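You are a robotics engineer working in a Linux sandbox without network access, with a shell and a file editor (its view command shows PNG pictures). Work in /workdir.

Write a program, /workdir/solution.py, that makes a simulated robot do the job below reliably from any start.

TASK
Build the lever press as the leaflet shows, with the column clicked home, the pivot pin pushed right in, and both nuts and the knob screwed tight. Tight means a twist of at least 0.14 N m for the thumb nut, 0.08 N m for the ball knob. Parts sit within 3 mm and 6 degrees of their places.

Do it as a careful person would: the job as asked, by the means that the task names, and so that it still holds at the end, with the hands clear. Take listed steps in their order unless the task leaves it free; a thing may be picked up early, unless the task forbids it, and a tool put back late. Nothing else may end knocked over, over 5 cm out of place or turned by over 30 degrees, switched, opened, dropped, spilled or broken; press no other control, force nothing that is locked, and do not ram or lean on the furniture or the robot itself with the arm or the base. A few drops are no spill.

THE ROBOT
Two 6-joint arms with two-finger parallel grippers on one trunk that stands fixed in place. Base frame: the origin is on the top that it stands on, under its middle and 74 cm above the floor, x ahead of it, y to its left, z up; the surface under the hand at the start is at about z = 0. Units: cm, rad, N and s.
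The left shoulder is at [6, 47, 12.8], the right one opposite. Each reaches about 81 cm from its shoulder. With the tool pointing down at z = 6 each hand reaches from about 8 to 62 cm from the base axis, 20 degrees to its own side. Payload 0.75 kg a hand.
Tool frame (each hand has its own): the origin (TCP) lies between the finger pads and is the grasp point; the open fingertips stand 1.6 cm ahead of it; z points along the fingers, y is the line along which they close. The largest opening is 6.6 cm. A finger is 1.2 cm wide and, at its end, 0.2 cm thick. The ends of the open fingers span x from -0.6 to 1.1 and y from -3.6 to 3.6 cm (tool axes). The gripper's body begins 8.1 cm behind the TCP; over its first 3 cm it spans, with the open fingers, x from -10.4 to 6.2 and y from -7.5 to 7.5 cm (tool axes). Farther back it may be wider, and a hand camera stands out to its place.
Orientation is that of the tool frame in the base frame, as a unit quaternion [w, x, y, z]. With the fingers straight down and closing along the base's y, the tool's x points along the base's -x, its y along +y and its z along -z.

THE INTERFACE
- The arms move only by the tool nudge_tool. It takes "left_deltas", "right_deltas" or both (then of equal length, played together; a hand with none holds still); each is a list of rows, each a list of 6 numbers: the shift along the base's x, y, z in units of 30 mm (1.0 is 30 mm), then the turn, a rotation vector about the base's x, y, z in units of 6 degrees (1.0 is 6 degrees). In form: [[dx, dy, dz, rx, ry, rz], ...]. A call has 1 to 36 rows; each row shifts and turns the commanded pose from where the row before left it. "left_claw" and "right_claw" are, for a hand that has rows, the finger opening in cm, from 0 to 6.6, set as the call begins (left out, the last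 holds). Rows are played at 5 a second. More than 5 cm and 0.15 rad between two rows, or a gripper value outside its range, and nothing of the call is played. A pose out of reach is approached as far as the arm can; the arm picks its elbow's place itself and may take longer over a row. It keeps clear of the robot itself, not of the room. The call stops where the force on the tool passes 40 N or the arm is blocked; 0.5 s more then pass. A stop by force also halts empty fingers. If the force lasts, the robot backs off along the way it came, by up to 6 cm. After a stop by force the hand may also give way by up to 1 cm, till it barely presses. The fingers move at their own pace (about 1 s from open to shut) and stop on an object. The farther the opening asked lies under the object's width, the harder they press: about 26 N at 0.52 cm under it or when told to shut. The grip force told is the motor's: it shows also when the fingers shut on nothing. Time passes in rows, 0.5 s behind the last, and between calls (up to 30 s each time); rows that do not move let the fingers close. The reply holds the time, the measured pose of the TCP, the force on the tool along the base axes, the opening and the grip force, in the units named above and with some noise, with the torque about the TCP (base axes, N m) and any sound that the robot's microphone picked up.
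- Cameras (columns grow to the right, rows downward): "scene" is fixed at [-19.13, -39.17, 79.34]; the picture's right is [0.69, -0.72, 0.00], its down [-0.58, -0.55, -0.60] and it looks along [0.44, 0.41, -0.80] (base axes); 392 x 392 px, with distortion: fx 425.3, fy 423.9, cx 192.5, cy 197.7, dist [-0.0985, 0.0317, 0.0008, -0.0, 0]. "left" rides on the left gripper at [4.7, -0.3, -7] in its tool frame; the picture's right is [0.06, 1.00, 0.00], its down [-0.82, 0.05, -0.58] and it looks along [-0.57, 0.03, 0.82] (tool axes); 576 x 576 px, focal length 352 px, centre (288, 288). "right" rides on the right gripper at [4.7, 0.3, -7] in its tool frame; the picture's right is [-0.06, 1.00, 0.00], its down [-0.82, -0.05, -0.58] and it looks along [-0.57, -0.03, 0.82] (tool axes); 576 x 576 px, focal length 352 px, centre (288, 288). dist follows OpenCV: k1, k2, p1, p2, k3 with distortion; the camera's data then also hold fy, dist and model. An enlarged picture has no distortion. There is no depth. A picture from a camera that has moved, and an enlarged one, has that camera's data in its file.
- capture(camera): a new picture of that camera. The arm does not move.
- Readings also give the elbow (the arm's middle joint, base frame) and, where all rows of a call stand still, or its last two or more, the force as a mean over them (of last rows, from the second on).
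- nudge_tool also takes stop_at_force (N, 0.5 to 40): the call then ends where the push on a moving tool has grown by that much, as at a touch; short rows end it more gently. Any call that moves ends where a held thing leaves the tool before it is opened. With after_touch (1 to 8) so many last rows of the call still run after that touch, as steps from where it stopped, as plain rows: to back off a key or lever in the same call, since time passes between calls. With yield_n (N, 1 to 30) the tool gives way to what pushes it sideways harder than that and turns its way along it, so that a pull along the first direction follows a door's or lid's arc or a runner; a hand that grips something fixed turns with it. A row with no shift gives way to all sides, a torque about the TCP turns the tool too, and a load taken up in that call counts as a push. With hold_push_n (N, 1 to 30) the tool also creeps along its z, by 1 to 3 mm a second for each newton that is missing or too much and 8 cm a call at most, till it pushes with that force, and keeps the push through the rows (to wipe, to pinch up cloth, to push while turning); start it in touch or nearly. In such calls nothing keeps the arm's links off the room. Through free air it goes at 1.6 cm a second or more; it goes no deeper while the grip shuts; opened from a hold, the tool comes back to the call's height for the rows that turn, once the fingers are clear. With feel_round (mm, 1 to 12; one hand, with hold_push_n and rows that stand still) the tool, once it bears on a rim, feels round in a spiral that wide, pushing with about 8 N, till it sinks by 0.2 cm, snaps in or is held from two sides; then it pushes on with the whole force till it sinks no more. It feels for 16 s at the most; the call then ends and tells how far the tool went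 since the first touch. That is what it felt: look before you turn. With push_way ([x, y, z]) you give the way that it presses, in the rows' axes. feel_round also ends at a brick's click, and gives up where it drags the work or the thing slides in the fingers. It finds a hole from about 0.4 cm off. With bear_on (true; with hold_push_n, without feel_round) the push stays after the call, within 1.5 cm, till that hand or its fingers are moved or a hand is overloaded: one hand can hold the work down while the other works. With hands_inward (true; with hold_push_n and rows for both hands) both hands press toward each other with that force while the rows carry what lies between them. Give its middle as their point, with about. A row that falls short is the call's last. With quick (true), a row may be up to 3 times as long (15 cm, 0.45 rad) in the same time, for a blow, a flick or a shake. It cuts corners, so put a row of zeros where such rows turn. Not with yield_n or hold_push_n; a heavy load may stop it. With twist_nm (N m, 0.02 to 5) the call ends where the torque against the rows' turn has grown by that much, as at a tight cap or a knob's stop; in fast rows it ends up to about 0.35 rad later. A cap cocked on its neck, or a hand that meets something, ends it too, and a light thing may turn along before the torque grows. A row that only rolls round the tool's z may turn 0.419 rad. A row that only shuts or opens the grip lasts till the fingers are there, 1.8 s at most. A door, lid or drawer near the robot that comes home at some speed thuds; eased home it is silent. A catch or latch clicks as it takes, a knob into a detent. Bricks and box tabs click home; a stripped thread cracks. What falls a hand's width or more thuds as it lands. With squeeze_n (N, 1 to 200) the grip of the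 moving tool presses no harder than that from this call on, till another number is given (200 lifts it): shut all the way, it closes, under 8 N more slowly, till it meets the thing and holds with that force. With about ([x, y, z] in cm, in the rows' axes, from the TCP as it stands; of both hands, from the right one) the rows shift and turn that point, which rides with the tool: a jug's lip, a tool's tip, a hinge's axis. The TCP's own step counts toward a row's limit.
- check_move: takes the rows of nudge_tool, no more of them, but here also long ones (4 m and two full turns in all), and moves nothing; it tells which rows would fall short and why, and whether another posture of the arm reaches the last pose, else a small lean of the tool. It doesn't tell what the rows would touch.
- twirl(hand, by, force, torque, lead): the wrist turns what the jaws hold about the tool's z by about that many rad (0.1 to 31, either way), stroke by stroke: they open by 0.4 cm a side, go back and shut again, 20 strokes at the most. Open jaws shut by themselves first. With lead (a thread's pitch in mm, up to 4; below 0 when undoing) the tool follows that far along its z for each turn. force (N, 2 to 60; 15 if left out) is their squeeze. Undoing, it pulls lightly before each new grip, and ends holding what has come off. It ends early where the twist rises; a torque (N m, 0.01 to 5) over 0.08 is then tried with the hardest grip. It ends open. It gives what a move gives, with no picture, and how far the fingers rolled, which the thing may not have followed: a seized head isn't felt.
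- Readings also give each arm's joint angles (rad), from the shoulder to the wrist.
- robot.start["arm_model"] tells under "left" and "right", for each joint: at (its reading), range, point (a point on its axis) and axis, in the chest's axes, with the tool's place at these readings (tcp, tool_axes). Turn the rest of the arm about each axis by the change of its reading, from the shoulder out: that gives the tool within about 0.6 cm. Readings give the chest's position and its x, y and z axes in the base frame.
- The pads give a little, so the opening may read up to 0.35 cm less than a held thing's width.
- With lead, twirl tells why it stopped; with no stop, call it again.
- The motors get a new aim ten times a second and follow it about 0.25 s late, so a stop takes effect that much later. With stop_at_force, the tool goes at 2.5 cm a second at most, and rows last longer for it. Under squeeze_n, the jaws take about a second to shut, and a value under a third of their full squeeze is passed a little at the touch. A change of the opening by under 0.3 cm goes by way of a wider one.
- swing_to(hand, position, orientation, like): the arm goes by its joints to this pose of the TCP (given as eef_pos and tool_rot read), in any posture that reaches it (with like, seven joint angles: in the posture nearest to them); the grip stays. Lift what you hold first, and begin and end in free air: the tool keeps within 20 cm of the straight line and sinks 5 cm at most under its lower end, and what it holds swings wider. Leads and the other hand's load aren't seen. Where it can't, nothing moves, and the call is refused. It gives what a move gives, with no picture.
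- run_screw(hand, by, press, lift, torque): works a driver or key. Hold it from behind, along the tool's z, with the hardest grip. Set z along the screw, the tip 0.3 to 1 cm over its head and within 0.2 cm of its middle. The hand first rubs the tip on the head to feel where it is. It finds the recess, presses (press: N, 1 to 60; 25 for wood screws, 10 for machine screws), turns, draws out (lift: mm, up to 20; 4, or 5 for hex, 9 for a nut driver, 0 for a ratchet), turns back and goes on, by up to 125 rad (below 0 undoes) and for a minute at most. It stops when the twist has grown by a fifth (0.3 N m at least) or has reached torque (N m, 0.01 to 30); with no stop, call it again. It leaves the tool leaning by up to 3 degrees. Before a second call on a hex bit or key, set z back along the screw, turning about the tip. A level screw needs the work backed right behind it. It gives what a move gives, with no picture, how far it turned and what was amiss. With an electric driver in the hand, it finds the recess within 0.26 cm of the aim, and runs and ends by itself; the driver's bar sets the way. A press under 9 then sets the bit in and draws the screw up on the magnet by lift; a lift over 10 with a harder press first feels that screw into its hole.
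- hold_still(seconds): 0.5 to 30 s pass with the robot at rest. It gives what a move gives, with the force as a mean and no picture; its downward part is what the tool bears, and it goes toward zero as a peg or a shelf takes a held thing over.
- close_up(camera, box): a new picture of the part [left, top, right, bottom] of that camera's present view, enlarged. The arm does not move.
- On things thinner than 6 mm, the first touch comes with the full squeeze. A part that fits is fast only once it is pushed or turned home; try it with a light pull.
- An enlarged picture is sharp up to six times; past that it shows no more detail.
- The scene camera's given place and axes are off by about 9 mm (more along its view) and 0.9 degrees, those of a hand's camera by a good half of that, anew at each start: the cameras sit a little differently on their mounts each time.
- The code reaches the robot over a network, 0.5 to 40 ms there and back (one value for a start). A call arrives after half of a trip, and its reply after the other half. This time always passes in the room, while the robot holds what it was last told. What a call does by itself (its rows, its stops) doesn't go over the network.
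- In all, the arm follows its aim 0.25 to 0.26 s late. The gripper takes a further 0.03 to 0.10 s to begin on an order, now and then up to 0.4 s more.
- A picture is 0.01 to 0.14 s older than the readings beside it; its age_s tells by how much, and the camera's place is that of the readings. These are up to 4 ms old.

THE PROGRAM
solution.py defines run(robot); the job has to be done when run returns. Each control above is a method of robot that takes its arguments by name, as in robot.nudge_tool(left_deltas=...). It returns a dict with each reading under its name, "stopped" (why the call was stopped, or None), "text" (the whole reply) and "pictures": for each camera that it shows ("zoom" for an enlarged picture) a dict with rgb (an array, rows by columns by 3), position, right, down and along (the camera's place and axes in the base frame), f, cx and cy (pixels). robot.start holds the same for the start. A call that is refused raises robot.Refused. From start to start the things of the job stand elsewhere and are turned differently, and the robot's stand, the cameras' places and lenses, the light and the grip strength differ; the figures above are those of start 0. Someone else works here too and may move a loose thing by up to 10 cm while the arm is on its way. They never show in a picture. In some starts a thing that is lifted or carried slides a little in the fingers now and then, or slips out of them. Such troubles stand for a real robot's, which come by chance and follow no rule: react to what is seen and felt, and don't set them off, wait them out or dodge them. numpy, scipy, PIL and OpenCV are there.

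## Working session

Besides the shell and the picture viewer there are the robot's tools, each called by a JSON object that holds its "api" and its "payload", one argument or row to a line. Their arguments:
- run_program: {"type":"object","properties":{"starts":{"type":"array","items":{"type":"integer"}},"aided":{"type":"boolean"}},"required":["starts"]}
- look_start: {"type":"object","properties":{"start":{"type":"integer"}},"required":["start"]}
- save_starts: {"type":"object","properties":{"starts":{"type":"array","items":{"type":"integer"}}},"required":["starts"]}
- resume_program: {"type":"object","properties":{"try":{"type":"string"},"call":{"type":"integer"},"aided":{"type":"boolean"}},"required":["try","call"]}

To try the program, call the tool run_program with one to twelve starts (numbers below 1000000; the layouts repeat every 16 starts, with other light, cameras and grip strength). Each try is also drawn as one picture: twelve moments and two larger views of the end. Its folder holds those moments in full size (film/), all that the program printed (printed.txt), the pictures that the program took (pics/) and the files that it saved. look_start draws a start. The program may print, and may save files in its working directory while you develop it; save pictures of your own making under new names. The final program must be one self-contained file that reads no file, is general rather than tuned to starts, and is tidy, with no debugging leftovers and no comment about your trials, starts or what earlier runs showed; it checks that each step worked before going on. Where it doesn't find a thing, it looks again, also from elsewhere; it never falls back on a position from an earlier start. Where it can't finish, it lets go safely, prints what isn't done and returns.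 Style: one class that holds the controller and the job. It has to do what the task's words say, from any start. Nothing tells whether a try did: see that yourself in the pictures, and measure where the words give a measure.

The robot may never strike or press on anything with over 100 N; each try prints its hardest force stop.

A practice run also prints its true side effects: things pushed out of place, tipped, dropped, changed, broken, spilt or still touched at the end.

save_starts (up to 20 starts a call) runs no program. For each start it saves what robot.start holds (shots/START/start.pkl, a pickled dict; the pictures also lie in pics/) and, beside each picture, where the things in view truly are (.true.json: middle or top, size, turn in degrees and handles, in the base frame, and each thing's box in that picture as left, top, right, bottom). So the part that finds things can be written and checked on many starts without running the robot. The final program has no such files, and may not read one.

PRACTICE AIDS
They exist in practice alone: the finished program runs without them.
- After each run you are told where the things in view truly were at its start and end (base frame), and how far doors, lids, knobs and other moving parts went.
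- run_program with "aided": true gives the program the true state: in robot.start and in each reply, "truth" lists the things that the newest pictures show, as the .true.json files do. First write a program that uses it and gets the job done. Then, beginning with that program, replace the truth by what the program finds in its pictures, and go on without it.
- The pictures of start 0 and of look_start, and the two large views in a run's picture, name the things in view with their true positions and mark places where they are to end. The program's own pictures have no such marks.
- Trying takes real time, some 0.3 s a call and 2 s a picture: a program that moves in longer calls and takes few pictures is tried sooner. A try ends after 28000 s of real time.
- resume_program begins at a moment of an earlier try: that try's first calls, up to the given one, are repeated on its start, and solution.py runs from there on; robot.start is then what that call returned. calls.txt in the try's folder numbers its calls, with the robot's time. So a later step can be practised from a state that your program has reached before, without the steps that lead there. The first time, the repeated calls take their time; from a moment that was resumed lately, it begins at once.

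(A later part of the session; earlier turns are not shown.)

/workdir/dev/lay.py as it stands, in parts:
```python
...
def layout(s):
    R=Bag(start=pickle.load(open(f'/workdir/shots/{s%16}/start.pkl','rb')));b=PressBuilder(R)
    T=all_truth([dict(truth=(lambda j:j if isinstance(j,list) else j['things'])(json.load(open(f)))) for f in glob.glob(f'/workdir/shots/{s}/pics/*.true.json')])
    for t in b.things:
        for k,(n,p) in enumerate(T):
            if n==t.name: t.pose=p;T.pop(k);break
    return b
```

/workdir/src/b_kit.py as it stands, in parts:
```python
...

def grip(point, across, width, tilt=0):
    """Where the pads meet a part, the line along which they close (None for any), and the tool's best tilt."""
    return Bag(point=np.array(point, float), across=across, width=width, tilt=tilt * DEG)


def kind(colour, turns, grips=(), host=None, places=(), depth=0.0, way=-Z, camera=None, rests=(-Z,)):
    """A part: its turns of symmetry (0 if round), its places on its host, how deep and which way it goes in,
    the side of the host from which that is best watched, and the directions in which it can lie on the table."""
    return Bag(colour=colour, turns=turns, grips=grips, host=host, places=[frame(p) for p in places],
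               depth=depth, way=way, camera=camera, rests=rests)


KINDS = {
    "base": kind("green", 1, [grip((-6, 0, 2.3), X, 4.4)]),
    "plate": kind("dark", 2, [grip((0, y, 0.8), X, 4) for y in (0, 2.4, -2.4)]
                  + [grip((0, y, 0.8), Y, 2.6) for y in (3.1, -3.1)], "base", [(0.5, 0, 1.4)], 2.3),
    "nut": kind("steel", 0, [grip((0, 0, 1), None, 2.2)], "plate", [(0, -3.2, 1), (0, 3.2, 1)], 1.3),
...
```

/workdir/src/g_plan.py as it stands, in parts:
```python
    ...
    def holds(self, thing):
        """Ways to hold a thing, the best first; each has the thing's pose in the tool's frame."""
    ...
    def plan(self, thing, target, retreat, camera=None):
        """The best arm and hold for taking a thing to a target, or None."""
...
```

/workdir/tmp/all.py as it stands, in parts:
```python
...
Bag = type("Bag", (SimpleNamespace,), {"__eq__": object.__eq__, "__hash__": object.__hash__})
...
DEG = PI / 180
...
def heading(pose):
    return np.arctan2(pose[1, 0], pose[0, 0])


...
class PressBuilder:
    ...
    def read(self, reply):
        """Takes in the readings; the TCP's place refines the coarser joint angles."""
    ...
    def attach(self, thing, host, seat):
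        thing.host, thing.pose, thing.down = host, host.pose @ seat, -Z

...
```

```bash
cd /workdir && cat src/f_sight.py src/g_plan.py
```

```text
    # ------------------------------------------------------------ seeing

    def look(self, arm):
        view = prepare(self.robot.capture(camera=arm.name)["pictures"][arm.name])
        view.arm, view.joints, view.opening, view.eye = arm, arm.joints, arm.opening, arm.tool @ arm.mount
        view.doubt, view.slack, view.fits = np.diag((2.5 * SLACK) ** 2), np.zeros(6), []
        return view

    def scenery(self, *without):
        """Shapes and poses of all that stands on the table."""
        things = [(t.shape, t.pose) for t in self.things if t.pose is not None and t not in without]
        return things + self.body

    def screens(self, view, *without):
        """What may hide a thing, in the camera's frame."""
        back, arm = inv(view.eye), view.arm
        bodies = finger_bodies(inv(arm.mount), view.opening - 0.15) + [(s, back @ pose) for s, pose in self.scenery(*without)]
        if arm.load and arm.load not in without:
            bodies.append((arm.load.shape, inv(arm.mount) @ arm.hold))
        return bodies

    def find_mount(self, arm, views):
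        """Places the camera on the hand by the outline of the open fingers, and takes the table's colour."""
        pair = make_shape([carry(pose, finger.solids[0]) for finger, pose in finger_bodies(frame(), 6.6)])
        pair.edges = pair.edges[pair.edges[:, 2] > -3.5] * (np.arange(18) != 15)
        given, lever = inv(arm.mount), adjoint(arm.mount)
        spread = lever * MOUNT_SPREAD ** 2 @ lever.T
        fit = max((snap(view, pair, start, spread, reach=0.4, anchor=given) for view in views[:4]
                   for start in slide(view, pair, [given], 1.0, count=2)), key=lambda f: f.score)
        arm.mount = arm.seen_mount = inv(fit.pose)
        arm.mount_weight = 0.3 * lever.T @ fit.information @ lever + np.diag(MOUNT_SPREAD ** -2)
        arm.table = np.median(np.vstack([view.channels[self.bare(view)][::50] for view in views]), 0)

    def bare(self, view, *without):
        """The pixels that look at the table and at nothing known on it."""
        back = inv(view.eye)
        known = cv2.dilate(silhouettes(view, self.screens(view, *without)), np.ones((11, 11)))
        return (silhouettes(view, [(WORKTOP, back)]) > 0) & (known == 0)

    def calibrate(self, views):
        """Adjusts the arms' errors, the camera mounts and the places of the things to all that the views show."""
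        marks = [t for t in self.things if t.pose is not None]
        first = 46 + 3 * len(marks)
        size = first + 6 * len(views)
        for last in (False, False, False, True):
            weight = np.diag(np.concatenate([*[ARM_SPREAD ** -2, np.zeros(6)] * 2, np.full(first - 46, 0.01),
                                             *[SLACK ** -2] * len(views)]))
            for k, arm in enumerate(self.arms):
                weight[23 * k + 17:23 * k + 23, 23 * k + 17:23 * k + 23] = arm.mount_weight
            pull = -weight @ np.concatenate([*(np.append(a.errors, twist_of(inv(a.seen_mount) @ a.mount)) for a in self.arms),
                                             np.zeros(first - 46), *(view.slack for view in views)])
            levers = np.zeros((len(views), 6, size))
            for k, view in enumerate(views):
                own = 23 * self.arms.index(view.arm)
                view.eye = tool_at(view.arm, view.joints) @ view.arm.mount @ step(view.slack)
                levers[k, :, own:own + 23] = eye_jacobian(view.arm, view.joints)
                levers[k, :, first + 6 * k:first + 6 * k + 6] = np.eye(6)
                for thing, fit in view.fits:
                    expected, column = inv(view.eye) @ thing.pose, 46 + 3 * marks.index(thing)
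                    miss = twist_of(inv(expected) @ fit.pose)
                    lever = -adjoint(inv(expected)) @ levers[k]
                    lever[:, column:column + 3] = np.eye(6)[:, [0, 1, 5]]
                    trust = tempered(fit)
                    trust = trust / (1 + (miss @ trust @ miss / 16) * fit.checked)
                    fit.checked = True
                    weight += lever.T @ trust @ lever
                    pull += lever.T @ trust @ miss
            if last:
                break
            change = np.linalg.solve(weight, pull)
            for arm, part in zip(self.arms, change[:46].reshape(2, 23)):
                arm.errors, arm.mount = arm.errors + part[:17], arm.mount @ step(part[17:])
                arm.tool = tool_at(arm, arm.joints)
            for thing, (x, y, yaw) in zip(marks, change[46:first].reshape(-1, 3)):
                thing.pose = thing.pose @ frame((x, y, 0), rot(Z * yaw))
            for view, part in zip(views, change[first:].reshape(-1, 6)):
                view.slack = view.slack + part
        covariance = np.linalg.inv(weight)
        for view, lever in zip(views, levers):
            view.doubt = lever @ covariance @ lever.T

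    def rate(self, view, thing, fit, screens):
        """Weighs a fit's score by how much of the thing has the right colour."""
        points = carry(fit.pose, thing.shape.core)
        pixels = project(view, points)
        shown = ((pixels > 0) & (pixels < view.size - 1)).all(1) & ~screened(points, screens)
        if shown.any():
            share = coloured(sample(blurred(view, 0.8), pixels[None, shown]) - view.arm.table, thing.kind.colour).mean()
            fit.score *= min(1.0, 0.3 + share)
        return fit

    def match(self, view, thing, pose, wander=0.1):
        """Fits a thing where it is expected to stand, give or take `wander` cm."""
        shape, seen, screens = thing.shape, inv(view.eye) @ pose, self.screens(view, thing)
        lever = adjoint(inv(seen))
        spread = lever @ view.doubt @ lever.T + level_spread(pose, wander, wander / shape.radius + 0.02)
        reach = 0.2 + 2.2 * np.sqrt(np.linalg.eigvalsh(spread[:3, :3])[-1])
        starts = slide(view, shape, [seen], reach, screens, 1 + (reach > 2)) or [seen]
        return max((self.rate(view, thing, snap(view, shape, start, spread, screens, anchor=seen), screens)
                    for start in starts), key=lambda f: f.score)

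    def showing(self, view, thing, pose):
        """How well a view shows a thing at that pose: the share of it that is seen, and more when it is near."""
        points = carry(inv(view.eye) @ pose, thing.shape.core)
        pixels = project(view, points)
        shown = (points[:, 2] > 5) & ((pixels > 5) & (pixels < view.size - 6)).all(1)
        if shown.any():
            shown &= ~screened(points, self.screens(view, thing))
        least = 0.6 if thing.shape.radius < 4 else 0.4 if thing.shape.radius < 10 else 0.2
        return (shown.mean() > least) * shown.mean() * view.f / max(points[:, 2].mean(), 5)

    def seeds(self, thing, views):
        """Places where a patch of the thing's colour and size shows, with their views, the likeliest first."""
        found, sides = [], thing.shape.high - thing.shape.low
        for view in views:
            for pixel, area in zip(*blobs(view, view.arm.table, thing.kind.colour, self.bare(view, thing))):
                way = view.eye[:3, :3] @ rays(view, pixel)
                distance = (sides[2] / 2 - view.eye[2, 3]) / min(way[2], -0.01)
                size = np.log(area * (distance / view.f) ** 2 / (0.4 * sides @ np.roll(sides, 1)))
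                if -1.8 < size < 1.4 and distance < 60:
                    found.append((abs(size) + distance / 30, view, view.eye[:3, 3] + way * distance))
        return [entry[1:] for entry in sorted(found, key=lambda entry: entry[0])]

    def guess(self, view, thing, place, downs):
        """The best fit of a thing that lies near that place, turned any way."""
        shape, back, screens = thing.shape, inv(view.eye), self.screens(view, thing)
        fits = []
        for down in downs:
            turns = thing.kind.turns if abs(down[2]) > 0.99 else 1
            yaws = np.arange(0, 2 * PI / turns, min(0.3, 0.9 / shape.radius)) if turns else [0]
            poses = [back @ resting(shape, down, yaw, place) for yaw in yaws]
            height = carry(view.eye @ poses[0], shape.middle)[2]
            for start in slide(view, shape, poses, 0.6 + 0.4 * shape.radius, screens):
                start = along_ray(view.eye @ start, shape.middle, view.eye[:3, 3], height)
                lever = adjoint(inv(back @ start))
                spread = lever @ view.doubt @ lever.T + level_spread(start, 1.0, 0.15)
                fit = self.rate(view, thing, snap(view, shape, back @ start, spread, screens, 0.4), screens)
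                fit.down = down
                fits.append(fit)
        return max(fits, key=lambda f: f.score, default=None)

    def discover(self, thing, views, downs=(-Z,), least=0.42):
        """Seeks a thing in the views; a find must hold up in all those that should show it."""
        best, tried = Bag(score=least, pose=None), []
        for view, place in self.seeds(thing, views)[:40]:
            if sum(norm(place - other) < 1.5 for other in tried) > 1:
                continue
            tried.append(place)
            fit = self.guess(view, thing, place, downs)
            if not fit or fit.score < best.score - 0.08:
                continue
            found = grounded(thing.shape, view.eye @ fit.pose, fit.down, view.eye[:3, 3])
            wander = 0.15 + 40 * np.sqrt(view.doubt[3, 3] + view.doubt[4, 4])
            for pose in (found, half_turned(thing.shape, found))[:1 + (thing.kind.turns == 1 or abs(fit.down[2]) < 0.99)]:
                shares = [(self.showing(other, thing, pose), other) for other in views]
                fits = [(share, other, self.match(other, thing, pose, wander)) for share, other in shares if share > 0]
                score = (sum(share * f.score for share, _, f in fits) + 0.6) / (sum(share for share, _, _ in fits) + 2)
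                if score > best.score:
                    best = Bag(score=score, pose=pose, down=fit.down, fits=fits)
            if best.score > 0.62:
                break
        if best.pose is not None:
            thing.pose, thing.down, thing.score = best.pose, best.down, best.score
            for _, view, fit in best.fits:
                view.fits += [(thing, fit)] * int(fit.score > 0.45)
        return best.pose is not None

    def find_leaflet(self, views):
        """The leaflet faces the robot; it stands where its rim lies on edges and its print inside the rim."""
        leaflet = self.named["leaflet"]
        places = np.stack(np.meshgrid(np.arange(36, 72, 0.8), np.arange(-26, 26, 0.8), 0), -1).reshape(-1, 1, 3)
        edges = leaflet.shape.edges[::9]
        outward = unit(np.cross(edges[:, 3:6], [-0.88, 0, 0.47]))
        outward *= np.sign(((edges[:, :3] - leaflet.shape.middle) * outward).sum(1))[:, None]
        yaws = np.arange(-6, 7, 3) * DEG
        scores = np.zeros((len(yaws), len(places)))
        for view in views:
            hidden = cv2.dilate(silhouettes(view, self.screens(view, leaflet)), np.ones((15, 15)))[::4, ::4]
            strength = np.pad((edge_maps(view, (0, 0), view.size // 4, 4).max(0) * (hidden == 0))[1:-1, 1:-1], 1)
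            for score, yaw in zip(scores, yaws):
                for offset, weight in ((0, 1), (-2, 0.3), (1.6, -0.7), (3, -0.6)):
                    points = carry(inv(view.eye), places + (edges[:, :3] + offset * outward) @ rot(Z * yaw).T)
                    score += weight * sample(strength, project(view, points) / 4).sum(1)
        yaw, place = np.unravel_index(scores.argmax(), scores.shape)
        leaflet.pose = frame(places[place, 0], rot(Z * yaws[yaw]))

    def survey(self):
        """Looks over the whole table with both hands, finds the kit and learns the arms' errors from it."""
        views = []
        for arm in self.arms:
            self.drive(arm, joint_line(arm.goal, backward(arm, polar_pose(arm, *PARK))), free=False)
            self.restart(arm)
        for arm in self.arms:
            for entry in SURVEY:
                self.drive(arm, joint_line(arm.goal, backward(arm, polar_pose(arm, *entry))))
                views.append(self.look(arm))
            self.find_mount(arm, views[-len(SURVEY):])
        self.calibrate(views)
        for thing in sorted(self.things, key=lambda t: PLAINEST_FIRST.index(t.name)):
            if thing.name == "leaflet":
                self.find_leaflet(views)
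            elif thing.name in IN_HOLDER and self.named["holder"].pose is not None:
                self.attach(thing, self.named["holder"], IN_HOLDER[thing.name])
            elif self.discover(thing, views):
                self.calibrate(views)

    def attach(self, thing, host, seat):
        thing.host, thing.pose, thing.down = host, host.pose @ seat, -Z

    def root(self, thing):
        return self.root(thing.host) if thing.host else thing

    def family(self, thing):
        return [t for t in self.things if t.pose is not None and self.root(t) is self.root(thing)]

    def spot(self, view, thing):
        """Where a standing thing shows, as this arm reckons, or None. All that is joined to it is moved along."""
        fit = self.match(view, thing, thing.pose, 0.15)
        if fit.score < 0.6:
            wide = self.match(view, thing, thing.pose, 0.8)
            fit = wide if wide.score > fit.score + 0.08 else fit
        self.note(view, thing, fit)
        if fit.score < 0.38:
            return None
        seen, middle = view.eye @ fit.pose, thing.shape.middle
        axes = rot(Z * heading(seen @ inv(thing.pose)) * (thing.kind.turns > 0 or thing.host is None))
        change = frame((carry(seen, middle) - axes @ carry(thing.pose, middle)) * [1, 1, 0], axes)
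        for member in self.family(thing):
            member.pose = change @ member.pose
        return seen

    def check_hold(self, view):
        """Measures how the load lies between the fingers."""
        arm, thing = view.arm, view.arm.load
        seen, screens = inv(arm.mount) @ arm.hold, self.screens(view, thing)
        lever = adjoint(inv(arm.hold) @ frame(PAD))
        spread = lever * HOLD_SPREAD ** 2 @ lever.T
        fit = snap(view, thing.shape, seen, spread, screens, 0.2)
        if fit.score < 0.62:
            pivoted = [inv(arm.mount) @ frame(PAD, rot(Y * angle)) @ frame(-PAD) @ arm.hold for angle in np.arange(-0.9, 1, 0.1)]
            for start in slide(view, thing.shape, pivoted, 0.8, screens, 4):
                other = snap(view, thing.shape, start, lever * (HOLD_SPREAD * [5, 1, 5, 2, 3, 2]) ** 2 @ lever.T, screens, 0.3,
                             min(pivoted, key=lambda pose: norm(pose[:3, :3] - start[:3, :3])))
                fit = other if other.score > fit.score + 0.05 else fit
        self.note(view, thing, fit)
        arm.hold = arm.mount @ fit.pose

    def note(self, *what):
        pass

    # ------------------------------------------------------------ choosing grips

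    def holds(self, thing):
        """Ways to hold a thing, the best first; each has the thing's pose in the tool's frame."""
        found = []
        for rank, grip in enumerate(thing.kind.grips):
            for side in (1, -1) if thing.kind.turns == 1 else (1,):
                across = side * (X if grip.across is None else grip.across)
                for tilt in np.radians([0] if thing.name in TWISTS else [0, 15, -15, 30, -30, 45, -45]):
                    forward = rot(across * tilt) @ -Z
                    tool = frame(grip.point, np.column_stack([np.cross(across, forward), across, forward]))
                    pad = PAD * [thing.name not in TWISTS, 1, 1]
                    found.append(Bag(pose=frame(pad) @ inv(tool), width=grip.width, cost=rank + 6 * abs(tilt - grip.tilt)))
        return sorted(found, key=lambda hold: hold.cost)

    def stance(self, arm, thing, hold, pose, retreat, camera=None):
        """The best of the like turns in which a thing at that pose can be held, with room to come and go."""
        options, count = [], thing.kind.turns or 24
        for k in range(count):
            turned = pose @ turn(Z * 2 * PI * k / count)
            tools = [frame(shift) @ turned @ inv(hold.pose) for shift in (0 * Z, retreat, retreat + 2 * Z)]
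            joints = np.array([joints_for(arm, tool) for tool in tools])
            if in_range(joints):
                strain = np.exp(-np.minimum(joints - LOWEST, HIGHEST - joints).min(0) / 0.15).sum() + 0.03 * joints[0, 5] ** 2
                aside = 0 if camera is None else 2 * (1 - tools[0][:3, 0] @ camera)
                options.append(Bag(cost=strain + aside, pose=turned, tools=tools))
        best, obstacles = Bag(cost=np.inf), self.scenery(thing)
        for option in sorted(options, key=lambda o: o.cost):
            if option.cost >= best.cost:
                break
            bodies = [hand_bodies(tool, min(hold.width + 1.4, 6.6)) for tool in option.tools]
            fingers = gaps([body for hand in bodies for body in hand[:2]], obstacles).min()
            palm = gaps([body for hand in bodies for body in hand[2:]], obstacles + [(TABLE, frame())]).min()
            option.cost += max(1.2 - fingers, 0) * 2 + max(3 - palm, 0)
            if fingers > 0.15 and palm > 0.8 and option.cost < best.cost:
                over = drawn_in(arm, option.tools[0], 24, 70)
                way = joint_line(arm.goal, over, 5) + [joints_for(arm, frame(-0.5 * Z) @ tool) for tool in option.tools[::-1]]
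                if gaps(bodies[0], self.body, 10.0).min() > 9 or self.allowed(arm, way):
                    best = option
        return best

    def plan(self, thing, target, retreat, camera=None):
        """The best arm and hold for taking a thing to a target, or None."""
        best = None
        for hold in self.holds(thing):
            for arm in self.arms:
                if best and hold.cost >= best.cost:
                    return best
                take = self.stance(arm, thing, hold, thing.pose, 3 * Z)
                give = self.stance(arm, thing, hold, target, retreat, camera) if take.cost < np.inf else take
                cost = hold.cost + take.cost + give.cost
                if cost < (best.cost if best else np.inf):
                    best = Bag(cost=cost, arm=arm, hold=hold, take=inv(thing.pose) @ take.pose, give=inv(target) @ give.pose)
        return best

    # ------------------------------------------------------------ taking and giving

    def take(self, thing, plan):
        arm, hold = plan.arm, plan.hold
        self.park(self.arms[arm is self.arms[0]])
        self.travel(arm, frame(5 * Z) @ thing.pose @ plan.take @ inv(hold.pose))
        self.set_claw(arm, hold.width + 1.6, 2)
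        for height in (2.5, 1.2):
            seen = self.spot(self.look(arm), thing)
            if seen is None:
                raise Setback(f"the {thing.name} is not where it was")
            goal = seen @ plan.take @ inv(hold.pose)
            self.glide(arm, frame(height * Z) @ goal, 0.6)
        self.settle(arm, frame(height * Z) @ goal, within=(0.1, 0.15), tries=5)
        self.glide(arm, goal, 0.4, free=False)
        seen = self.spot(self.look(arm), thing)
        if seen is None:
            raise Setback(f"the {thing.name} is not where it was")
        self.set_claw(arm, 0)
        if abs(arm.opening - hold.width + 0.1) > 0.35:
            raise Setback(f"the fingers missed the {thing.name}")
        miss = twist_of(frame(-PAD) @ inv(arm.tool) @ seen @ plan.take @ inv(hold.pose) @ frame(PAD))
        arm.load, arm.hold = thing, frame(PAD) @ step(miss * [1, 0, 1, 0, 1, 0]) @ frame(-PAD) @ hold.pose
        thing.pose, thing.host = None, None
        self.glide(arm, frame(4.5 * Z) @ arm.tool)
        self.check_hold(self.look(arm))

    def sight(self, thing, plan):
        """Looks at the load and at its host; gives the tool's pose with the load seated."""
        arm, host = plan.arm, self.named[thing.kind.host]
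        view = self.look(arm)
        self.check_hold(view)
        seen = self.spot(view, host)
        if seen is None:
            raise Setback(f"the {host.name} is not where it was")
        return seen @ thing.seat @ plan.give @ inv(arm.hold)

    def enter(self, thing, plan):
        """Lines the load up with its place and starts it in."""
        arm, host, depth = plan.arm, self.named[thing.kind.host], thing.kind.depth
        out = -host.pose[:3, :3] @ thing.kind.way
        self.travel(arm, frame(out * (depth + 2)) @ host.pose @ thing.seat @ plan.give @ inv(arm.hold))
        self.glide(arm, frame(out * (depth + 0.6)) @ self.sight(thing, plan), 0.5)
        for _ in range(5):
            home = self.sight(thing, plan)
            tip = carry(arm.hold, np.maximum(thing.kind.way, 0) * depth)
            self.settle(arm, frame(out * (depth + 0.35)) @ home, tip, (0.05, 0.17), out)
            self.note("settled", carry(arm.tool, tip) - carry(home, tip))
            self.glide(arm, frame(out * (depth - 0.7)) @ home, 0.25, free=False)
            left = (carry(arm.tool, tip) - carry(home, tip)) @ out
            self.note("entered", carry(arm.tool, tip) - carry(home, tip))
            if left < depth - 0.3 or thing.name in TWISTS:
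                return home
            arm.goal = arm.joints
            self.glide(arm, frame(out * (depth + 0.8)) @ home, 0.4, free=False)
        raise Setback(f"the {thing.name} would not go in")

    def let_go(self, arm, host=None):
        thing = arm.load
        arm.load = None
        self.attach(thing, host, thing.seat)
        arm.goal, arm.sense = arm.joints, np.zeros(6)
        self.drive(arm, [arm.joints], free=False)
        self.set_claw(arm, arm.opening + 1.4)
        self.glide(arm, frame(4.5 * Z) @ arm.tool, 0.6)
```

```bash
cd /workdir && cat build.py dev/common.py dev/tr.py dev/t1.py dev/off.py dev/lay.py dev/vs.py dev/lg.sh; ls runs; ls start0/pics shots | head -40
```

```text
import glob,sys
src=''.join(open(f).read() for f in sorted(glob.glob('/workdir/src/*.py')))
if len(sys.argv)>1:
    src="import os\nos.environ['OMP_NUM_THREADS']=os.environ['OPENBLAS_NUM_THREADS']='1'\n"+src+'\n\n'+open('/workdir/dev/tr.py').read()+open('/workdir/dev/common.py').read()+'\nARGS='+repr(sys.argv[2:])+'\n'+open(f'/workdir/dev/{sys.argv[1]}.py').read()
open('/workdir/solution.py','w').write(src)
import pickle,time,traceback,sys
np.set_printoptions(precision=2,suppress=True,linewidth=200)
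LOG=open('log.txt','w')
def log(*a): print(*a,file=LOG,flush=True)
class Spy:
    def __init__(s,r): s.r=r;s.start=r.start;s.Refused=r.Refused;s.n=0;s.truth={}
    def __getattr__(s,name):
        def call(**k):
            r=getattr(s.r,name)(**k);s.n+=1
            for t in r.get('truth') or []:
                if t['name'] in NAMES: s.truth[NAMES[t['name']]]=[u for u in r['truth'] if u['name']==t['name']]
            extra=[l for l in r.get('text','').split('\n') if l.strip() and not l.startswith(('left','right','t:','chest','truth'))]
            if name not in('capture','close_up','check_move'):
                h=k.get('hand') or ('left' if 'left_deltas' in k else 'right')
                log(f'   #{s.n} {name} {h[0]} t={r["t"]:.0f}',{a:(len(b) if 'deltas' in a else b) for a,b in k.items() if a!='hand' and 'claw' not in a},np.array(r[h+'_eef_pos']),'F',np.array(r[h+'_wrist_force']),'w',r[h+'_width'],r[h+'_gripper_force'],' | '.join(extra))
            return r
        return call
def pack(o,memo):
    if id(o) in memo: return memo[id(o)]
    if isinstance(o,Bag):
        for n in KINDS:
            if o is KINDS[n]: return ('@kind',n)
            if o is SHAPES[n]: return ('@shape',n)
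        d=memo[id(o)]={'@bag':1};d.update({k:pack(v,memo) for k,v in vars(o).items()});return d
    if isinstance(o,list): return [pack(v,memo) for v in o]
    if isinstance(o,dict): return {k:pack(v,memo) for k,v in o.items()}
    return o
def unpack(o,memo):
    if id(o) in memo: return memo[id(o)]
    if isinstance(o,tuple) and len(o)==2 and isinstance(o[0],str) and o[0] in('@kind','@shape'): return (KINDS if o[0]=='@kind' else SHAPES)[o[1]]
    if isinstance(o,dict) and '@bag' in o:
        b=memo[id(o)]=Bag();vars(b).update({k:unpack(v,memo) for k,v in o.items() if k!='@bag'});return b
    if isinstance(o,list): return [unpack(v,memo) for v in o]
    if isinstance(o,dict): return {k:unpack(v,memo) for k,v in o.items()}
    return o
class Dev(PressBuilder):
    def __init__(s,r,run=None,tag=None):
        import glob
        if run is None: super().__init__(Spy(r))
        else:
            super().__init__(Bag(start=pickle.load(open('/workdir/shots/0/start.pkl','rb'))));s.robot=Spy(r);d=glob.glob(f'/workdir/runs/{run}*')[0];s.restore(f'{d}/ck_{tag}.pkl')
            s.robot.n=int([l for l in open(d+'/log.txt') if l.startswith(f'CHECKPOINT {tag} ')][-1].split()[-1])
    def note(s,view,thing=None,fit=None,*rest):
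        if isinstance(view,str): return log('  ',view,*[x for x in(thing,fit,*rest) if x is not None])
        a=view.arm;held=a.load is thing
        ref=inv(a.mount)@a.hold if held else inv(view.eye)@thing.pose if thing.pose is not None else fit.pose
        d=twist_of(inv(ref)@fit.pose)
        log(f'  fit#{s.robot.n}',thing.name,'held' if held else '','%.2f len %.0f'%(fit.score,fit.length),d[:3],d[3:]/DEG)
        view.im=draw(view,thing.shape,fit.pose,s.screens(view,thing),getattr(view,'im',None),1,(0,255,255) if held else (255,0,255))
        view.n=getattr(view,'n',s.robot.n);im=view.im.copy();cv2.putText(im,str(view.n),(5,25),0,.8,(255,0,0),2)
        cv2.imwrite(f'v{view.n:04d}.jpg',im[...,::-1])
    def save(s,tag):
        pickle.dump(pack({k:v for k,v in vars(s).items() if k not in('robot','reply','body')},{}),open(f'ck_{tag}.pkl','wb'));log('CHECKPOINT',tag,s.robot.n)
    def restore(s,path): vars(s).update(unpack(pickle.load(open(path,'rb')),{}))
    def tell(s,*names):
        for n in names:
            for t in s.robot.truth.get(n,[]): log('  TRUTH',n,{k:v for k,v in t.items() if k not in('name','size')})
# truth helpers; exec'd into a namespace that has the src modules
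NAMES={'leaflet':'leaflet','press base':'base','die plate':'plate','thumb nut':'nut','brass nest':'nest','square column':'column','press head':'head','guide bush':'bush','return spring':'spring','steel ram':'ram','finger guard':'guard','wooden holder':'holder','red lever':'lever','pivot pin':'pin','ball knob':'knob'}
def true_pose(t):
    n=NAMES[t['name']];R=rot(Z*t['yaw']*DEG);c=np.array(t['centre'],float)
    if n=='leaflet': return frame([c[0],c[1],0],R@rot(Z*PI/2))
    if n=='pin': c[2]=.866 if c[2]<1 else c[2]
    else: c[2]=SHAPES[n].middle[2]+t['foot_top_z'][0]
    return frame(c-R@SHAPES[n].middle,R)
def all_truth(D):
    T={}
    for d in D:
        for t in d['truth']:
            if t['name'] in NAMES: T[t['name'],tuple(np.round(np.array(t['centre'][:2])/1.)) if 'nut' in t['name'] else 0]=(NAMES[t['name']],true_pose(t))
    return list(T.values())
def campose(p): return frame(p['position'],rot(rotvec(np.column_stack([p['right'],p['down'],p['along']]))))
def draw(view,shape,pose,screens=(),im=None,k=1,col=(255,0,255)):
    if im is None: im=cv2.resize((255*(view.rgb/255.)**.7).astype(np.uint8),None,fx=k,fy=k,interpolation=cv2.INTER_CUBIC)
    l=outline(view,shape,pose,screens)
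    for u in project(view,carry(pose,l.points)): cv2.circle(im,tuple((((u+.5)*k-.5)*16).astype(int).tolist()),16,col,-1,cv2.LINE_AA,4)
    return im
def run(robot):
    b=Dev(robot);b.survey();b.save('survey')
    for t in b.things[1:3]:
        host=b.named[t.kind.host];R=host.pose[:3,:3];log('=====',t.name)
        p=b.plan(t,host.pose@t.seat,-R@t.kind.way*(t.kind.depth+.3),None if t.kind.camera is None else R@t.kind.camera);a=p.arm;log(a.name,p.cost,p.hold.cost,a.bias*1000)
        b.take(t,p);home=b.enter(t,p);b.look(a);b.tell(t.name)
        if t.name=='nut':
            b.home=home;b.save('nut');log(a.joints);b.robot.twirl(hand=a.name,by=6.3,force=15,torque=.2,lead=1.0);b.look(a);b.tell('nut');break
        b.glide(a,frame(-.4*Z)@home,.4,free=False);log('left',a.tool[:3,3]-home[:3,3]);b.let_go(a,host);b.spot(b.look(a),t);b.tell(t.name,'base')
import os,sys,glob,pickle,time
os.environ['OMP_NUM_THREADS']=os.environ['OPENBLAS_NUM_THREADS']='1'
sys.path.insert(0,'/workdir/dev')
from sheet import sheet,gam,dec
SRC=''.join(open(f).read() for f in sorted(glob.glob('/workdir/src/*.py')))+'\n'+open('/workdir/dev/tr.py').read()
open('/workdir/tmp/all.py','w').write(SRC);exec(compile(SRC,'/workdir/tmp/all.py','exec'))
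np.set_printoptions(precision=2,suppress=True,linewidth=200)
def offline(s):
    D=pickle.load(open(f'/workdir/data/sv/{s}.pkl','rb'))
    R=Bag(start=pickle.load(open(f'/workdir/shots/{s%16}/start.pkl','rb')));b=PressBuilder(R);V=[]
    for d in D:
        R.capture=lambda camera:dict(pictures={camera:dec(d['pic'])})
        b.read(d['st']);V.append(b.look(b.arms[d['h']=='right']))
    return b,V,all_truth(D)
def err(t,T,G):
    e=min((twist_of(inv(p)@G@t.pose) for n,p in T if n==t.name),key=lambda e:norm(e[:2]),default=np.full(6,np.nan))
    return norm(e[:2]),wrap(e[5],2*PI/t.kind.turns)/DEG if t.kind.turns else 0
def solved(s):
    b,V,T=offline(s);it=iter(V);b.look=lambda a:next(it);b.drive=b.restart=lambda *a,**k:None;b.survey();return b,V,T
def ck(run,tag):
    import __main__;cwd=os.getcwd();os.chdir('/workdir/tmp');exec(open('/workdir/dev/common.py').read(),vars(__main__));os.chdir(cwd)
    b=__main__.Dev(Bag(start=None,Refused=KeyError),run,tag);b.allowed=lambda *a:True;return b
exec(open('/workdir/dev/off.py').read())
import json
def layout(s):
    R=Bag(start=pickle.load(open(f'/workdir/shots/{s%16}/start.pkl','rb')));b=PressBuilder(R)
    T=all_truth([dict(truth=(lambda j:j if isinstance(j,list) else j['things'])(json.load(open(f)))) for f in glob.glob(f'/workdir/shots/{s}/pics/*.true.json')])
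    for t in b.things:
        for k,(n,p) in enumerate(T):
            if n==t.name: t.pose=p;T.pop(k);break
    return b
import sys,glob;sys.path.insert(0,'/workdir/dev')
from sheet import *
d=sorted(glob.glob(f'/workdir/runs/{sys.argv[1]}*'))[-1];lo,hi=int(sys.argv[2]),int(sys.argv[3])
F=[f for f in sorted(glob.glob(d+'/v*.jpg')) if lo<=int(f[-8:-4])<=hi]
n=int(sys.argv[4]) if len(sys.argv)>4 else min(len(F),3)
sheet([cv2.imread(f)[...,::-1] for f in F],'/workdir/tmp/a.png',n,int(sys.argv[5]) if len(sys.argv)>5 else min(576,1500//n))
#!/bin/bash
# lg.sh RUN [from-regex] [to-regex]
sed -n "/${2:-.}/,${3:+/}${3:-\$}${3:+/}p" /workdir/runs/$1*/log.txt | grep -v check_move | sed "s/nudge_tool //; s/{'[a-z]*_deltas': \([0-9]*\)}/\1/; s/  */ /g; s/\[ /[/g; s/ \]/]/g" | cut -c1-${W:-330}
002_start0
003_start0
004_start12
005_start11
005_start6
005_start7
006_start7
007_start7
008_start7
009_start0
009_start1
009_start10
009_start2
009_start3
009_start4
009_start6
009_start8
010_start7
011_start7
012_start7
013_start7
014_start7
015_start7
016_start7
017_start6
018_start6
019_start6
020_start6
021_start6
022_start6
023_start6
024_start6
025_start8
shots:
0
1
10
11
12
13
14
15
2
3
4
5
6
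7
8
9

start0/pics:
000_left.json
000_left.png
000_right.json
000_right.png
000_scene.json
000_scene.png
```

View /workdir/start0/pics/000_scene.png

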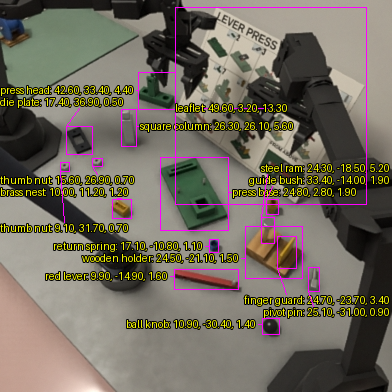

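```bash
cd /workdir && ls tmp pics | head -80; cat shots/8/pics/*scene.true.json | head -c 3500; cat runs/025_start8/log.txt | tail -20 | cut -c1-250
```

```text
pics:

tmp:
a.png
a0.1.png
a1.3.png
all.png
all.py
b.png
leaf.png
log.txt
o1.txt
par0.json
t.py
{"time_s": 0.0, "things": [{"name": "press base", "centre": [24.8, -3.5, 1.9], "size": [19.0, 9.6, 3.8], "yaw": -140.0, "tilt": 0, "foot_top_z": [0.0, 3.8], "box": [185, 140, 227, 200]}, {"name": "die plate", "centre": [2.9, 8.7, 0.5], "size": [4.0, 8.8, 1.0], "yaw": -82.0, "tilt": 0, "foot_top_z": [0.0, 1.0], "box": [127, 196, 150, 225]}, {"name": "brass nest", "centre": [25.8, 11.7, 1.2], "size": [2.2, 3.6, 2.3], "yaw": -42.0, "tilt": 0, "foot_top_z": [0.0, 2.3], "box": [159, 140, 170, 154]}, {"name": "press head", "centre": [44.5, 26.4, 4.4], "size": [10.1, 3.4, 8.8], "yaw": 67.0, "tilt": 0, "foot_top_z": [0.0, 8.8], "box": [141, 70, 167, 101]}, {"name": "guide bush", "centre": [40.8, -33.6, 1.9], "size": [2.5, 2.6, 3.7], "yaw": 152.0, "tilt": 0, "foot_top_z": [0.0, 3.7], "box": [306, 163, 312, 171]}, {"name": "return spring", "centre": [39.8, -29.2, 1.1], "size": [1.9, 2.0, 2.2], "yaw": 167.0, "tilt": 0, "foot_top_z": [0.0, 2.2], "box": [293, 160, 300, 168]}, {"name": "steel ram", "centre": [34.4, -18.3, 5.2], "size": [2.2, 2.2, 9.6], "yaw": -84.0, "tilt": 0, "foot_top_z": [0.4, 10.0], "box": [258, 149, 269, 163]}, {"name": "finger guard", "centre": [34.9, -23.4, 3.4], "size": [0.5, 5.6, 6.0], "yaw": -84.0, "tilt": 0, "foot_top_z": [0.4, 6.4], "box": [271, 155, 282, 176]}, {"name": "red lever", "centre": [21.9, -23.7, 1.6], "size": [13.0, 1.2, 3.2], "yaw": -136.0, "tilt": 0, "foot_top_z": [0.0, 3.2], "box": [250, 184, 270, 224]}, {"name": "pivot pin", "centre": [8.7, -30.2, 0.9], "size": [2.0, 1.7, 4.9], "yaw": -73.0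, "tilt": 90, "foot_top_z": [0.0, 1.7], "box": [257, 243, 264, 260]}, {"name": "thumb nut", "centre": [12.2, 30.8, 0.7], "size": [2.2, 2.3, 1.4], "yaw": -29.0, "tilt": 0, "foot_top_z": [0.0, 1.4], "box": [91, 154, 98, 161]}, {"name": "thumb nut", "centre": [8.8, 35.6, 0.7], "size": [2.2, 2.3, 1.4], "yaw": -19.0, "tilt": 0, "foot_top_z": [0.0, 1.4], "box": [73, 157, 81, 163]}, {"name": "square column", "centre": [27.2, 21.6, 5.6], "size": [2.4, 2.4, 11.2], "yaw": -48.0, "tilt": 0, "foot_top_z": [0.0, 11.3], "box": [133, 113, 146, 136]}, {"name": "ball knob", "centre": [22.4, -36.2, 1.4], "size": [2.9, 3.0, 2.7], "yaw": 164.0, "tilt": 0, "foot_top_z": [0.0, 2.7], "box": [292, 215, 302, 224]}, {"name": "wooden holder", "centre": [34.7, -20.9, 1.5], "size": [9.6, 7.2, 3.0], "yaw": -84.0, "tilt": 0, "foot_top_z": [0.0, 3.0], "box": [249, 149, 285, 182]}, {"name": "leaflet", "centre": [55.1, -4.5, 13.3], "size": [42.0, 19.3, 26.5], "yaw": -89.0, "tilt": 0, "foot_top_z": [0.0, 26.5], "box": [179, 8, 338, 146]}]}   #13 nudge_tool l t=30 {'left_deltas': 13} [-4.86 31.36 27.  ] F [ -6.2 -10.    6.3] w 6.61 0.2 
   #15 nudge_tool l t=33 {'left_deltas': 10} [ 4.35 28.31 26.99] F [-2.  -7.4  5.2] w 6.61 0.0 
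   #17 nudge_tool l t=35 {'left_deltas': 10} [14.05 30.05 26.97] F [ 2.4 -8.7  6.6] w 6.61 0.0 
   #19 nudge_tool l t=38 {'left_deltas': 10} [32.14 23.74 25.96] F [-10.1   7.8  -6. ] w 6.61 0.3 
   #21 nudge_tool l t=40 {'left_deltas': 10} [41.   38.01 26.09] F [-13.6   1.5  -9.8] w 6.61 0.0 
   #23 nudge_tool l t=43 {'left_deltas': 10} [25.02 47.19 27.1 ] F [ 9.9 -1.   5.5] w 6.61 0.0 
   #25 nudge_tool l t=45 {'left_deltas': 10} [22.26 37.74 26.76] F [ 4.6 -0.9  1.3] w 6.61 0.0 
   #27 nudge_tool r t=48 {'right_deltas': 12} [ 23.47 -14.35  24.89] F [ -5.8 -12.1  -5. ] w 6.6 0.0 
   #29 nudge_tool r t=52 {'right_deltas': 17} [ 20.26 -11.91  24.06] F [ -4.8 -13.9  -8.2] w 6.6 0.0 
   #31 nudge_tool r t=59 {'right_deltas': 32} [ 22.68 -12.65  24.17] F [3.  7.9 1.1] w 6.6 0.0 
   #33 nudge_tool r t=64 {'right_deltas': 20} [  8.02 -17.93  27.05] F [ 1.7 12.5  4.8] w 6.6 0.0 
   #35 nudge_tool r t=67 {'right_deltas': 13} [ -4.68 -31.37  27.05] F [-4.3  8.6  4.1] w 6.6 0.0 
   #37 nudge_tool r t=70 {'right_deltas': 10} [  4.35 -28.39  27.07] F [ 1.7 -0.5 -2.2] w 6.6 0.0 
   #39 nudge_tool r t=72 {'right_deltas': 10} [ 13.88 -30.31  27.11] F [-3.6 -4.1 -4.1] w 6.6 0.1 
   #41 nudge_tool r t=75 {'right_deltas': 10} [ 32.09 -23.65  25.92] F [-8.8 -7.6 -5.7] w 6.6 0.0 
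   #43 nudge_tool r t=77 {'right_deltas': 10} [ 40.91 -38.24  25.95] F [-12.3  -1.1  -9.1] w 6.6 0.0 
   #45 nudge_tool r t=80 {'right_deltas': 10} [ 25.08 -46.95  27.1 ] F [10.1  0.9  4.2] w 6.6 0.1 
   #47 nudge_tool r t=82 {'right_deltas': 10} [ 22.36 -37.46  27.06] F [8.2 2.2 3.2] w 6.6 0.0 
CHECKPOINT survey 48
===== plate
```

View /workdir/tmp/leaf.png

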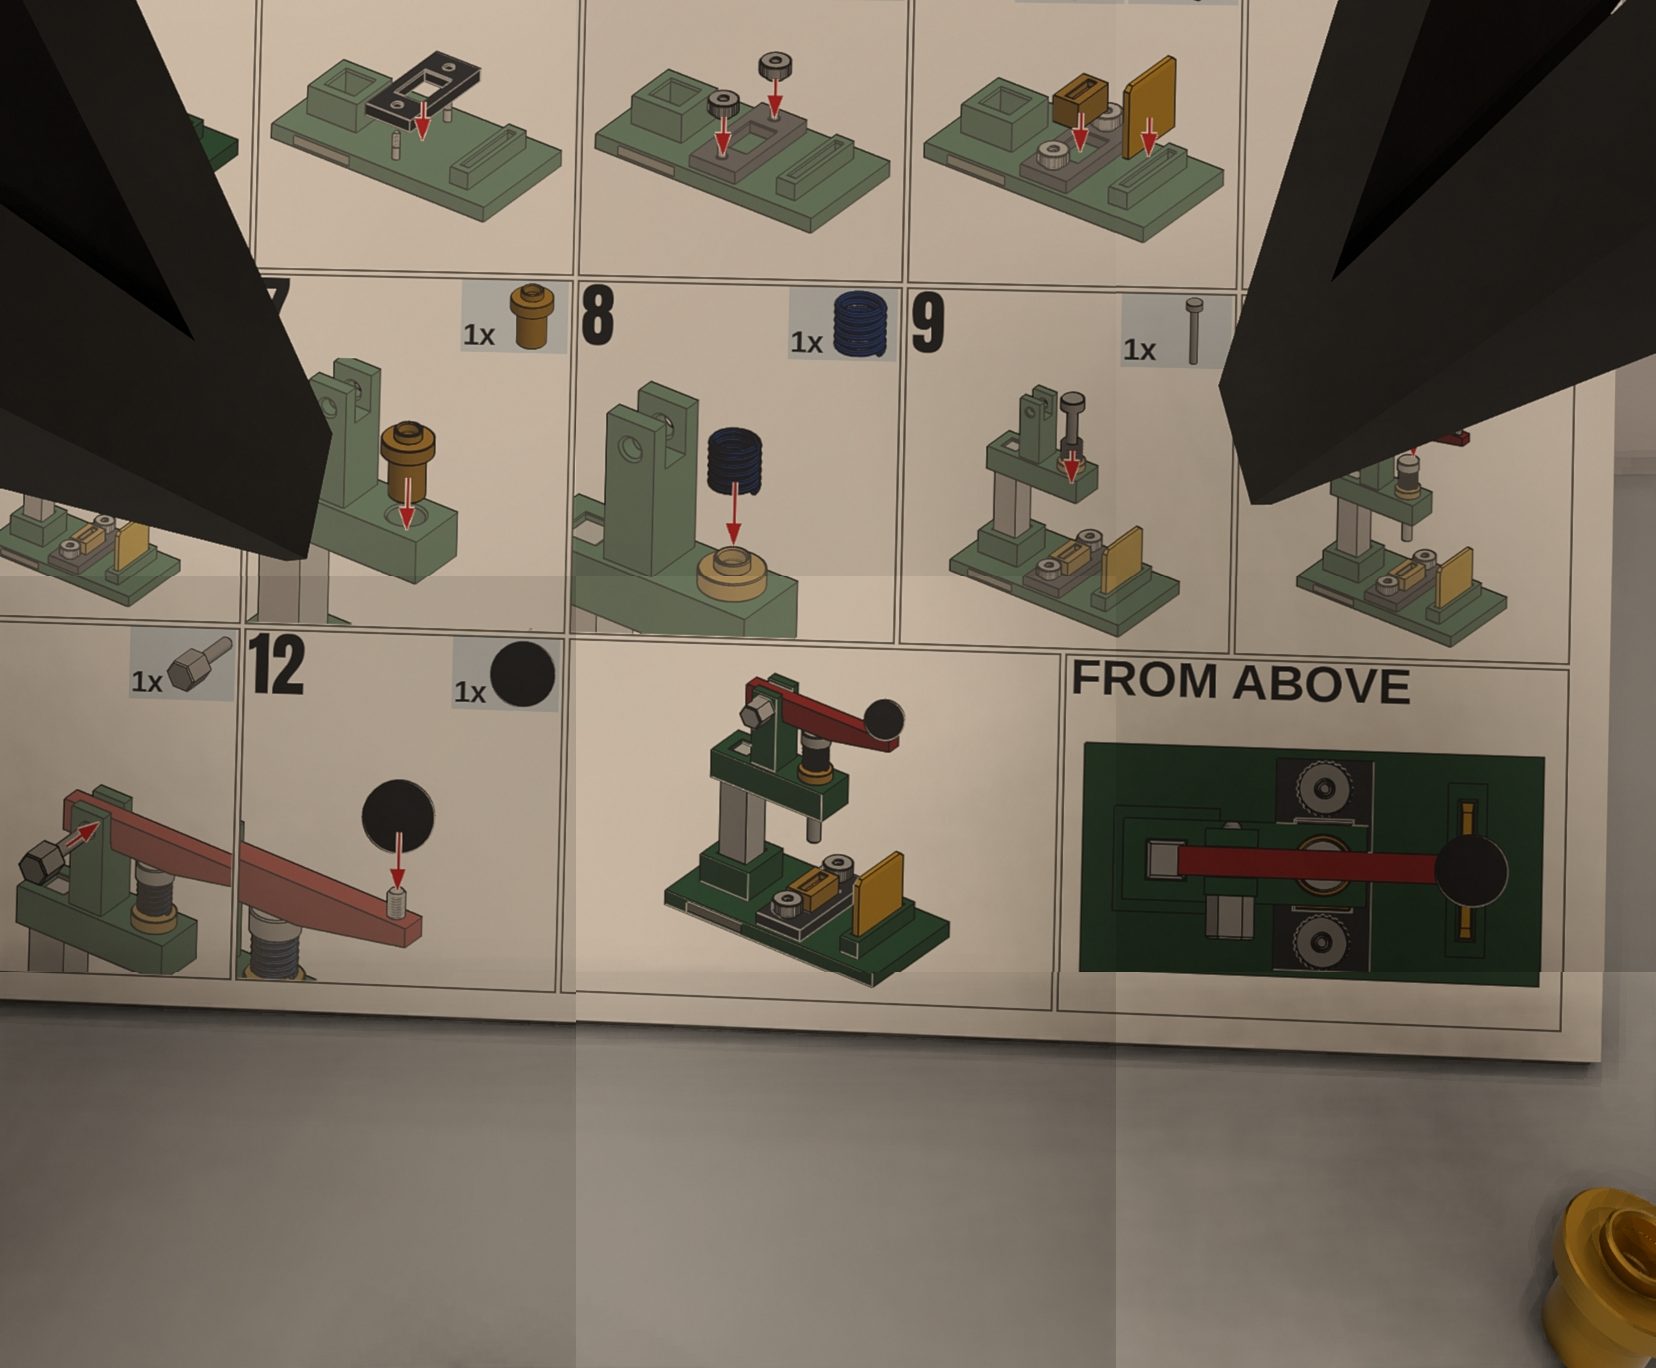

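```bash
cd /workdir && python3 - <<'E'
import re
p='src/b_kit.py';s=open(p).read()
s=s.replace('''def grip(point, across, width, tilt=0):
    """Where the pads meet a part, the line along which they close (None for any), and the tool's best tilt."""
    return Bag(point=np.array(point, float), across=across, width=width, tilt=tilt * DEG)''','''def grip(point, across, width, tilt=0, lifts=True):
    """Where the pads meet a part, the line along which they close (None for any), the tool's best tilt,
    and whether the part can be lifted so or only slid along."""
    return Bag(point=np.array(point, float), across=across, width=width, tilt=tilt * DEG, lifts=lifts)''')
s=s.replace('''[grip((0, y, 0.8), X, 4) for y in (0, 2.4, -2.4)]
                  + [grip((0, y, 0.8), Y, 2.6) for y in (3.1, -3.1)], "base"''','''[grip((0, y, 0.8), X, 4, lifts=y == 0) for y in (0, 3, -3)], "base"''')
s=s.replace('grip((-6, 0, 2.3), X, 4.4)','grip((-6, 0, 2.3), X, 4.4, lifts=False)')
open(p,'w').write(s)
p='src/g_plan.py';s=open(p).read()
s=s.replace('def holds(self, thing):','def holds(self, thing, lifting=True):')
s=s.replace('for rank, grip in enumerate(thing.kind.grips):','for rank, grip in enumerate(grip for grip in thing.kind.grips if grip.lifts or not lifting):')
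open(p,'w').write(s)
E
cat > dev/pl.py <<'E'
exec(open('/workdir/dev/lay.py').read())
for s in map(int,sys.argv[1:]):
    b=layout(s);b.allowed=lambda *a:True;out=[]
    B=b.named['base'].pose
    for t in b.things:
        if not t.kind.host: continue
        host=b.named[t.kind.host];R=host.pose[:3,:3]
        if t.pose is None: out.append(t.name+'?')
        else:
            p=b.plan(t,host.pose@t.seat,-R@t.kind.way*(t.kind.depth+.3),None if t.kind.camera is None else R@t.kind.camera)
            out.append(t.name+(':%s%.1f/%.1f'%(p.arm.name[0],p.cost,p.hold.cost) if p else ':--'))
        b.attach(t,host,t.seat)
    print(s,B[:2,3],round(heading(B)/DEG),' '.join(out))
E
time python3 dev/pl.py 0 1 2 3 4 5 6 7 8 9 10 11 12 13 14 15
```

```text
0 [24.8  2.8] 65 plate:-- nut:l1.8/0.0 nut:l3.2/0.0 nest:l1.8/0.0 guard:-- column:l0.5/0.0 head:l2.2/0.0 bush:l7.8/3.1 spring:l6.0/3.1 ram:l6.9/4.7 lever:r3.8/1.6 pin:r1.9/0.0 knob:--
1 [33.9 -7.1] 176 plate:-- nut:-- nut:-- nest:r3.8/1.6 guard:r2.5/0.0 column:l7.0/4.7 head:-- bush:r5.4/1.6 spring:r4.5/0.0 ram:r2.9/1.6 lever:r1.7/0.0 pin:r2.4/0.0 knob:--
2 [ 38.7 -14.4] 178 plate:r2.1/0.0 nut:-- nut:-- nest:r2.3/0.0 guard:r2.5/0.0 column:r7.2/4.7 head:-- bush:r5.5/1.6 spring? ram:r1.6/0.0 lever:r1.7/0.0 pin:r1.9/0.0 knob:r1.5/0.0
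3 [26.6  3. ] 35 plate:l2.1/0.0 nut:l1.7/0.0 nut? nest:l1.8/0.0 guard:r6.0/3.1 column:l0.3/0.0 head:l0.6/0.0 bush:-- spring:l9.6/4.7 ram:r6.5/3.1 lever:r4.1/1.6 pin:r2.7/0.0 knob:--
4 [19.5  4.4] 36 plate:-- nut:l1.7/0.0 nut? nest:l3.0/0.0 guard:r4.9/1.6 column:l0.2/0.0 head:l4.2/0.0 bush:l7.2/1.6 spring:r9.0/4.7 ram:r6.5/3.1 lever:r4.3/1.6 pin:r2.6/0.0 knob:--
5 [30.  0.] 142 plate:l2.2/0.0 nut:l1.8/0.0 nut:l3.1/0.0 nest:l1.8/0.0 guard:r2.8/0.0 column:l2.4/1.6 head:l2.7/1.6 bush:r7.3/3.1 spring:r3.8/0.0 ram:r5.7/3.1 lever:r8.9/3.1 pin:r12.3/4.7 knob:--
6 [20.5 -0.4] -158 plate:l3.8/0.0 nut:l2.0/0.0 nut:-- nest:l1.9/0.0 guard:r2.5/0.0 column:l0.2/0.0 head:l0.6/0.0 bush:l5.6/1.6 spring:r2.2/0.0 ram:r2.8/1.6 lever:r1.8/0.0 pin:r2.3/0.0 knob:r0.4/0.0
7 [24.2 -1.9] 52 plate:l2.1/0.0 nut:l1.9/0.0 nut:l2.2/0.0 nest:l1.9/0.0 guard:r3.0/0.0 column:l2.1/1.6 head:l2.7/1.6 bush:-- spring:r3.1/0.0 ram:r4.3/1.6 lever:r1.9/0.0 pin:r1.8/0.0 knob:--
8 [24.8 -3.5] -140 plate:-- nut:l1.9/0.0 nut:-- nest:l2.7/0.0 guard:r2.7/0.0 column:l0.4/0.0 head:l4.3/3.1 bush:r5.3/1.6 spring:r2.2/0.0 ram:r2.2/0.0 lever:r3.0/0.0 pin:r2.8/0.0 knob:r0.3/0.0
9 [20.3 -5.6] 30 plate:l2.3/0.0 nut:-- nut:l4.4/0.0 nest:l2.7/0.0 guard:r2.6/0.0 column:l3.8/1.6 head:r3.6/3.1 bush:r5.8/1.6 spring:r2.5/0.0 ram:r1.4/0.0 lever:r1.5/0.0 pin:r1.7/0.0 knob:--
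10 [16.  10.4] -112 plate:l2.1/0.0 nut:l1.8/0.0 nut:l3.7/0.0 nest:l2.4/0.0 guard:r2.7/0.0 column:l0.1/0.0 head:l0.1/0.0 bush:l5.6/1.6 spring:l3.7/1.6 ram:r4.8/3.1 lever:l9.8/4.7 pin:-- knob:--
11 [ 22.9 -13.6] 76 plate:-- nut:-- nut:-- nest:l7.3/3.1 guard:r2.6/0.0 column:l6.0/4.7 head:-- bush:l6.6/3.1 spring:r3.4/0.0 ram:r1.6/0.0 lever:r2.5/0.0 pin:r4.3/1.6 knob:r3.0/0.0
12 [30.7  0.9] -57 plate:l2.3/0.0 nut:l1.8/0.0 nut:l1.8/0.0 nest:l5.7/1.6 guard:r2.7/0.0 column:l0.1/0.0 head:l0.6/0.0 bush:r5.6/1.6 spring:r3.6/1.6 ram:r4.7/3.1 lever:r4.4/1.6 pin:r6.2/3.1 knob:--
13 [25.4  3.1] 92 plate:l2.1/0.0 nut:l1.7/0.0 nut:l3.2/0.0 nest:l1.8/0.0 guard:r6.3/3.1 column:l3.9/1.6 head:l2.3/1.6 bush:-- spring:-- ram:l5.7/3.1 lever:r4.7/1.6 pin:r2.0/0.0 knob?
14 [15.7 -0.8] -110 plate:l2.2/0.0 nut:l2.3/0.0 nut:l2.3/0.0 nest:l1.9/0.0 guard:r2.6/0.0 column:l0.1/0.0 head:-- bush:r5.4/1.6 spring:r2.2/0.0 ram:r2.0/0.0 lever:r5.8/0.0 pin:-- knob:r0.9/0.0
15 [37.1 -3.3] -96 plate:-- nut:-- nut:-- nest:r2.0/0.0 guard:r2.6/0.0 column:l1.8/1.6 head:l3.7/3.1 bush:r5.9/3.1 spring:r3.3/1.6 ram:r4.5/3.1 lever:r7.5/1.6 pin:r6.3/0.0 knob:r0.7/0.0
real	0m27.301s
user	0m26.714s
sys	0m0.167s
```

```bash
cd /workdir && python3 build.py t1
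```

```text
(no output)
```

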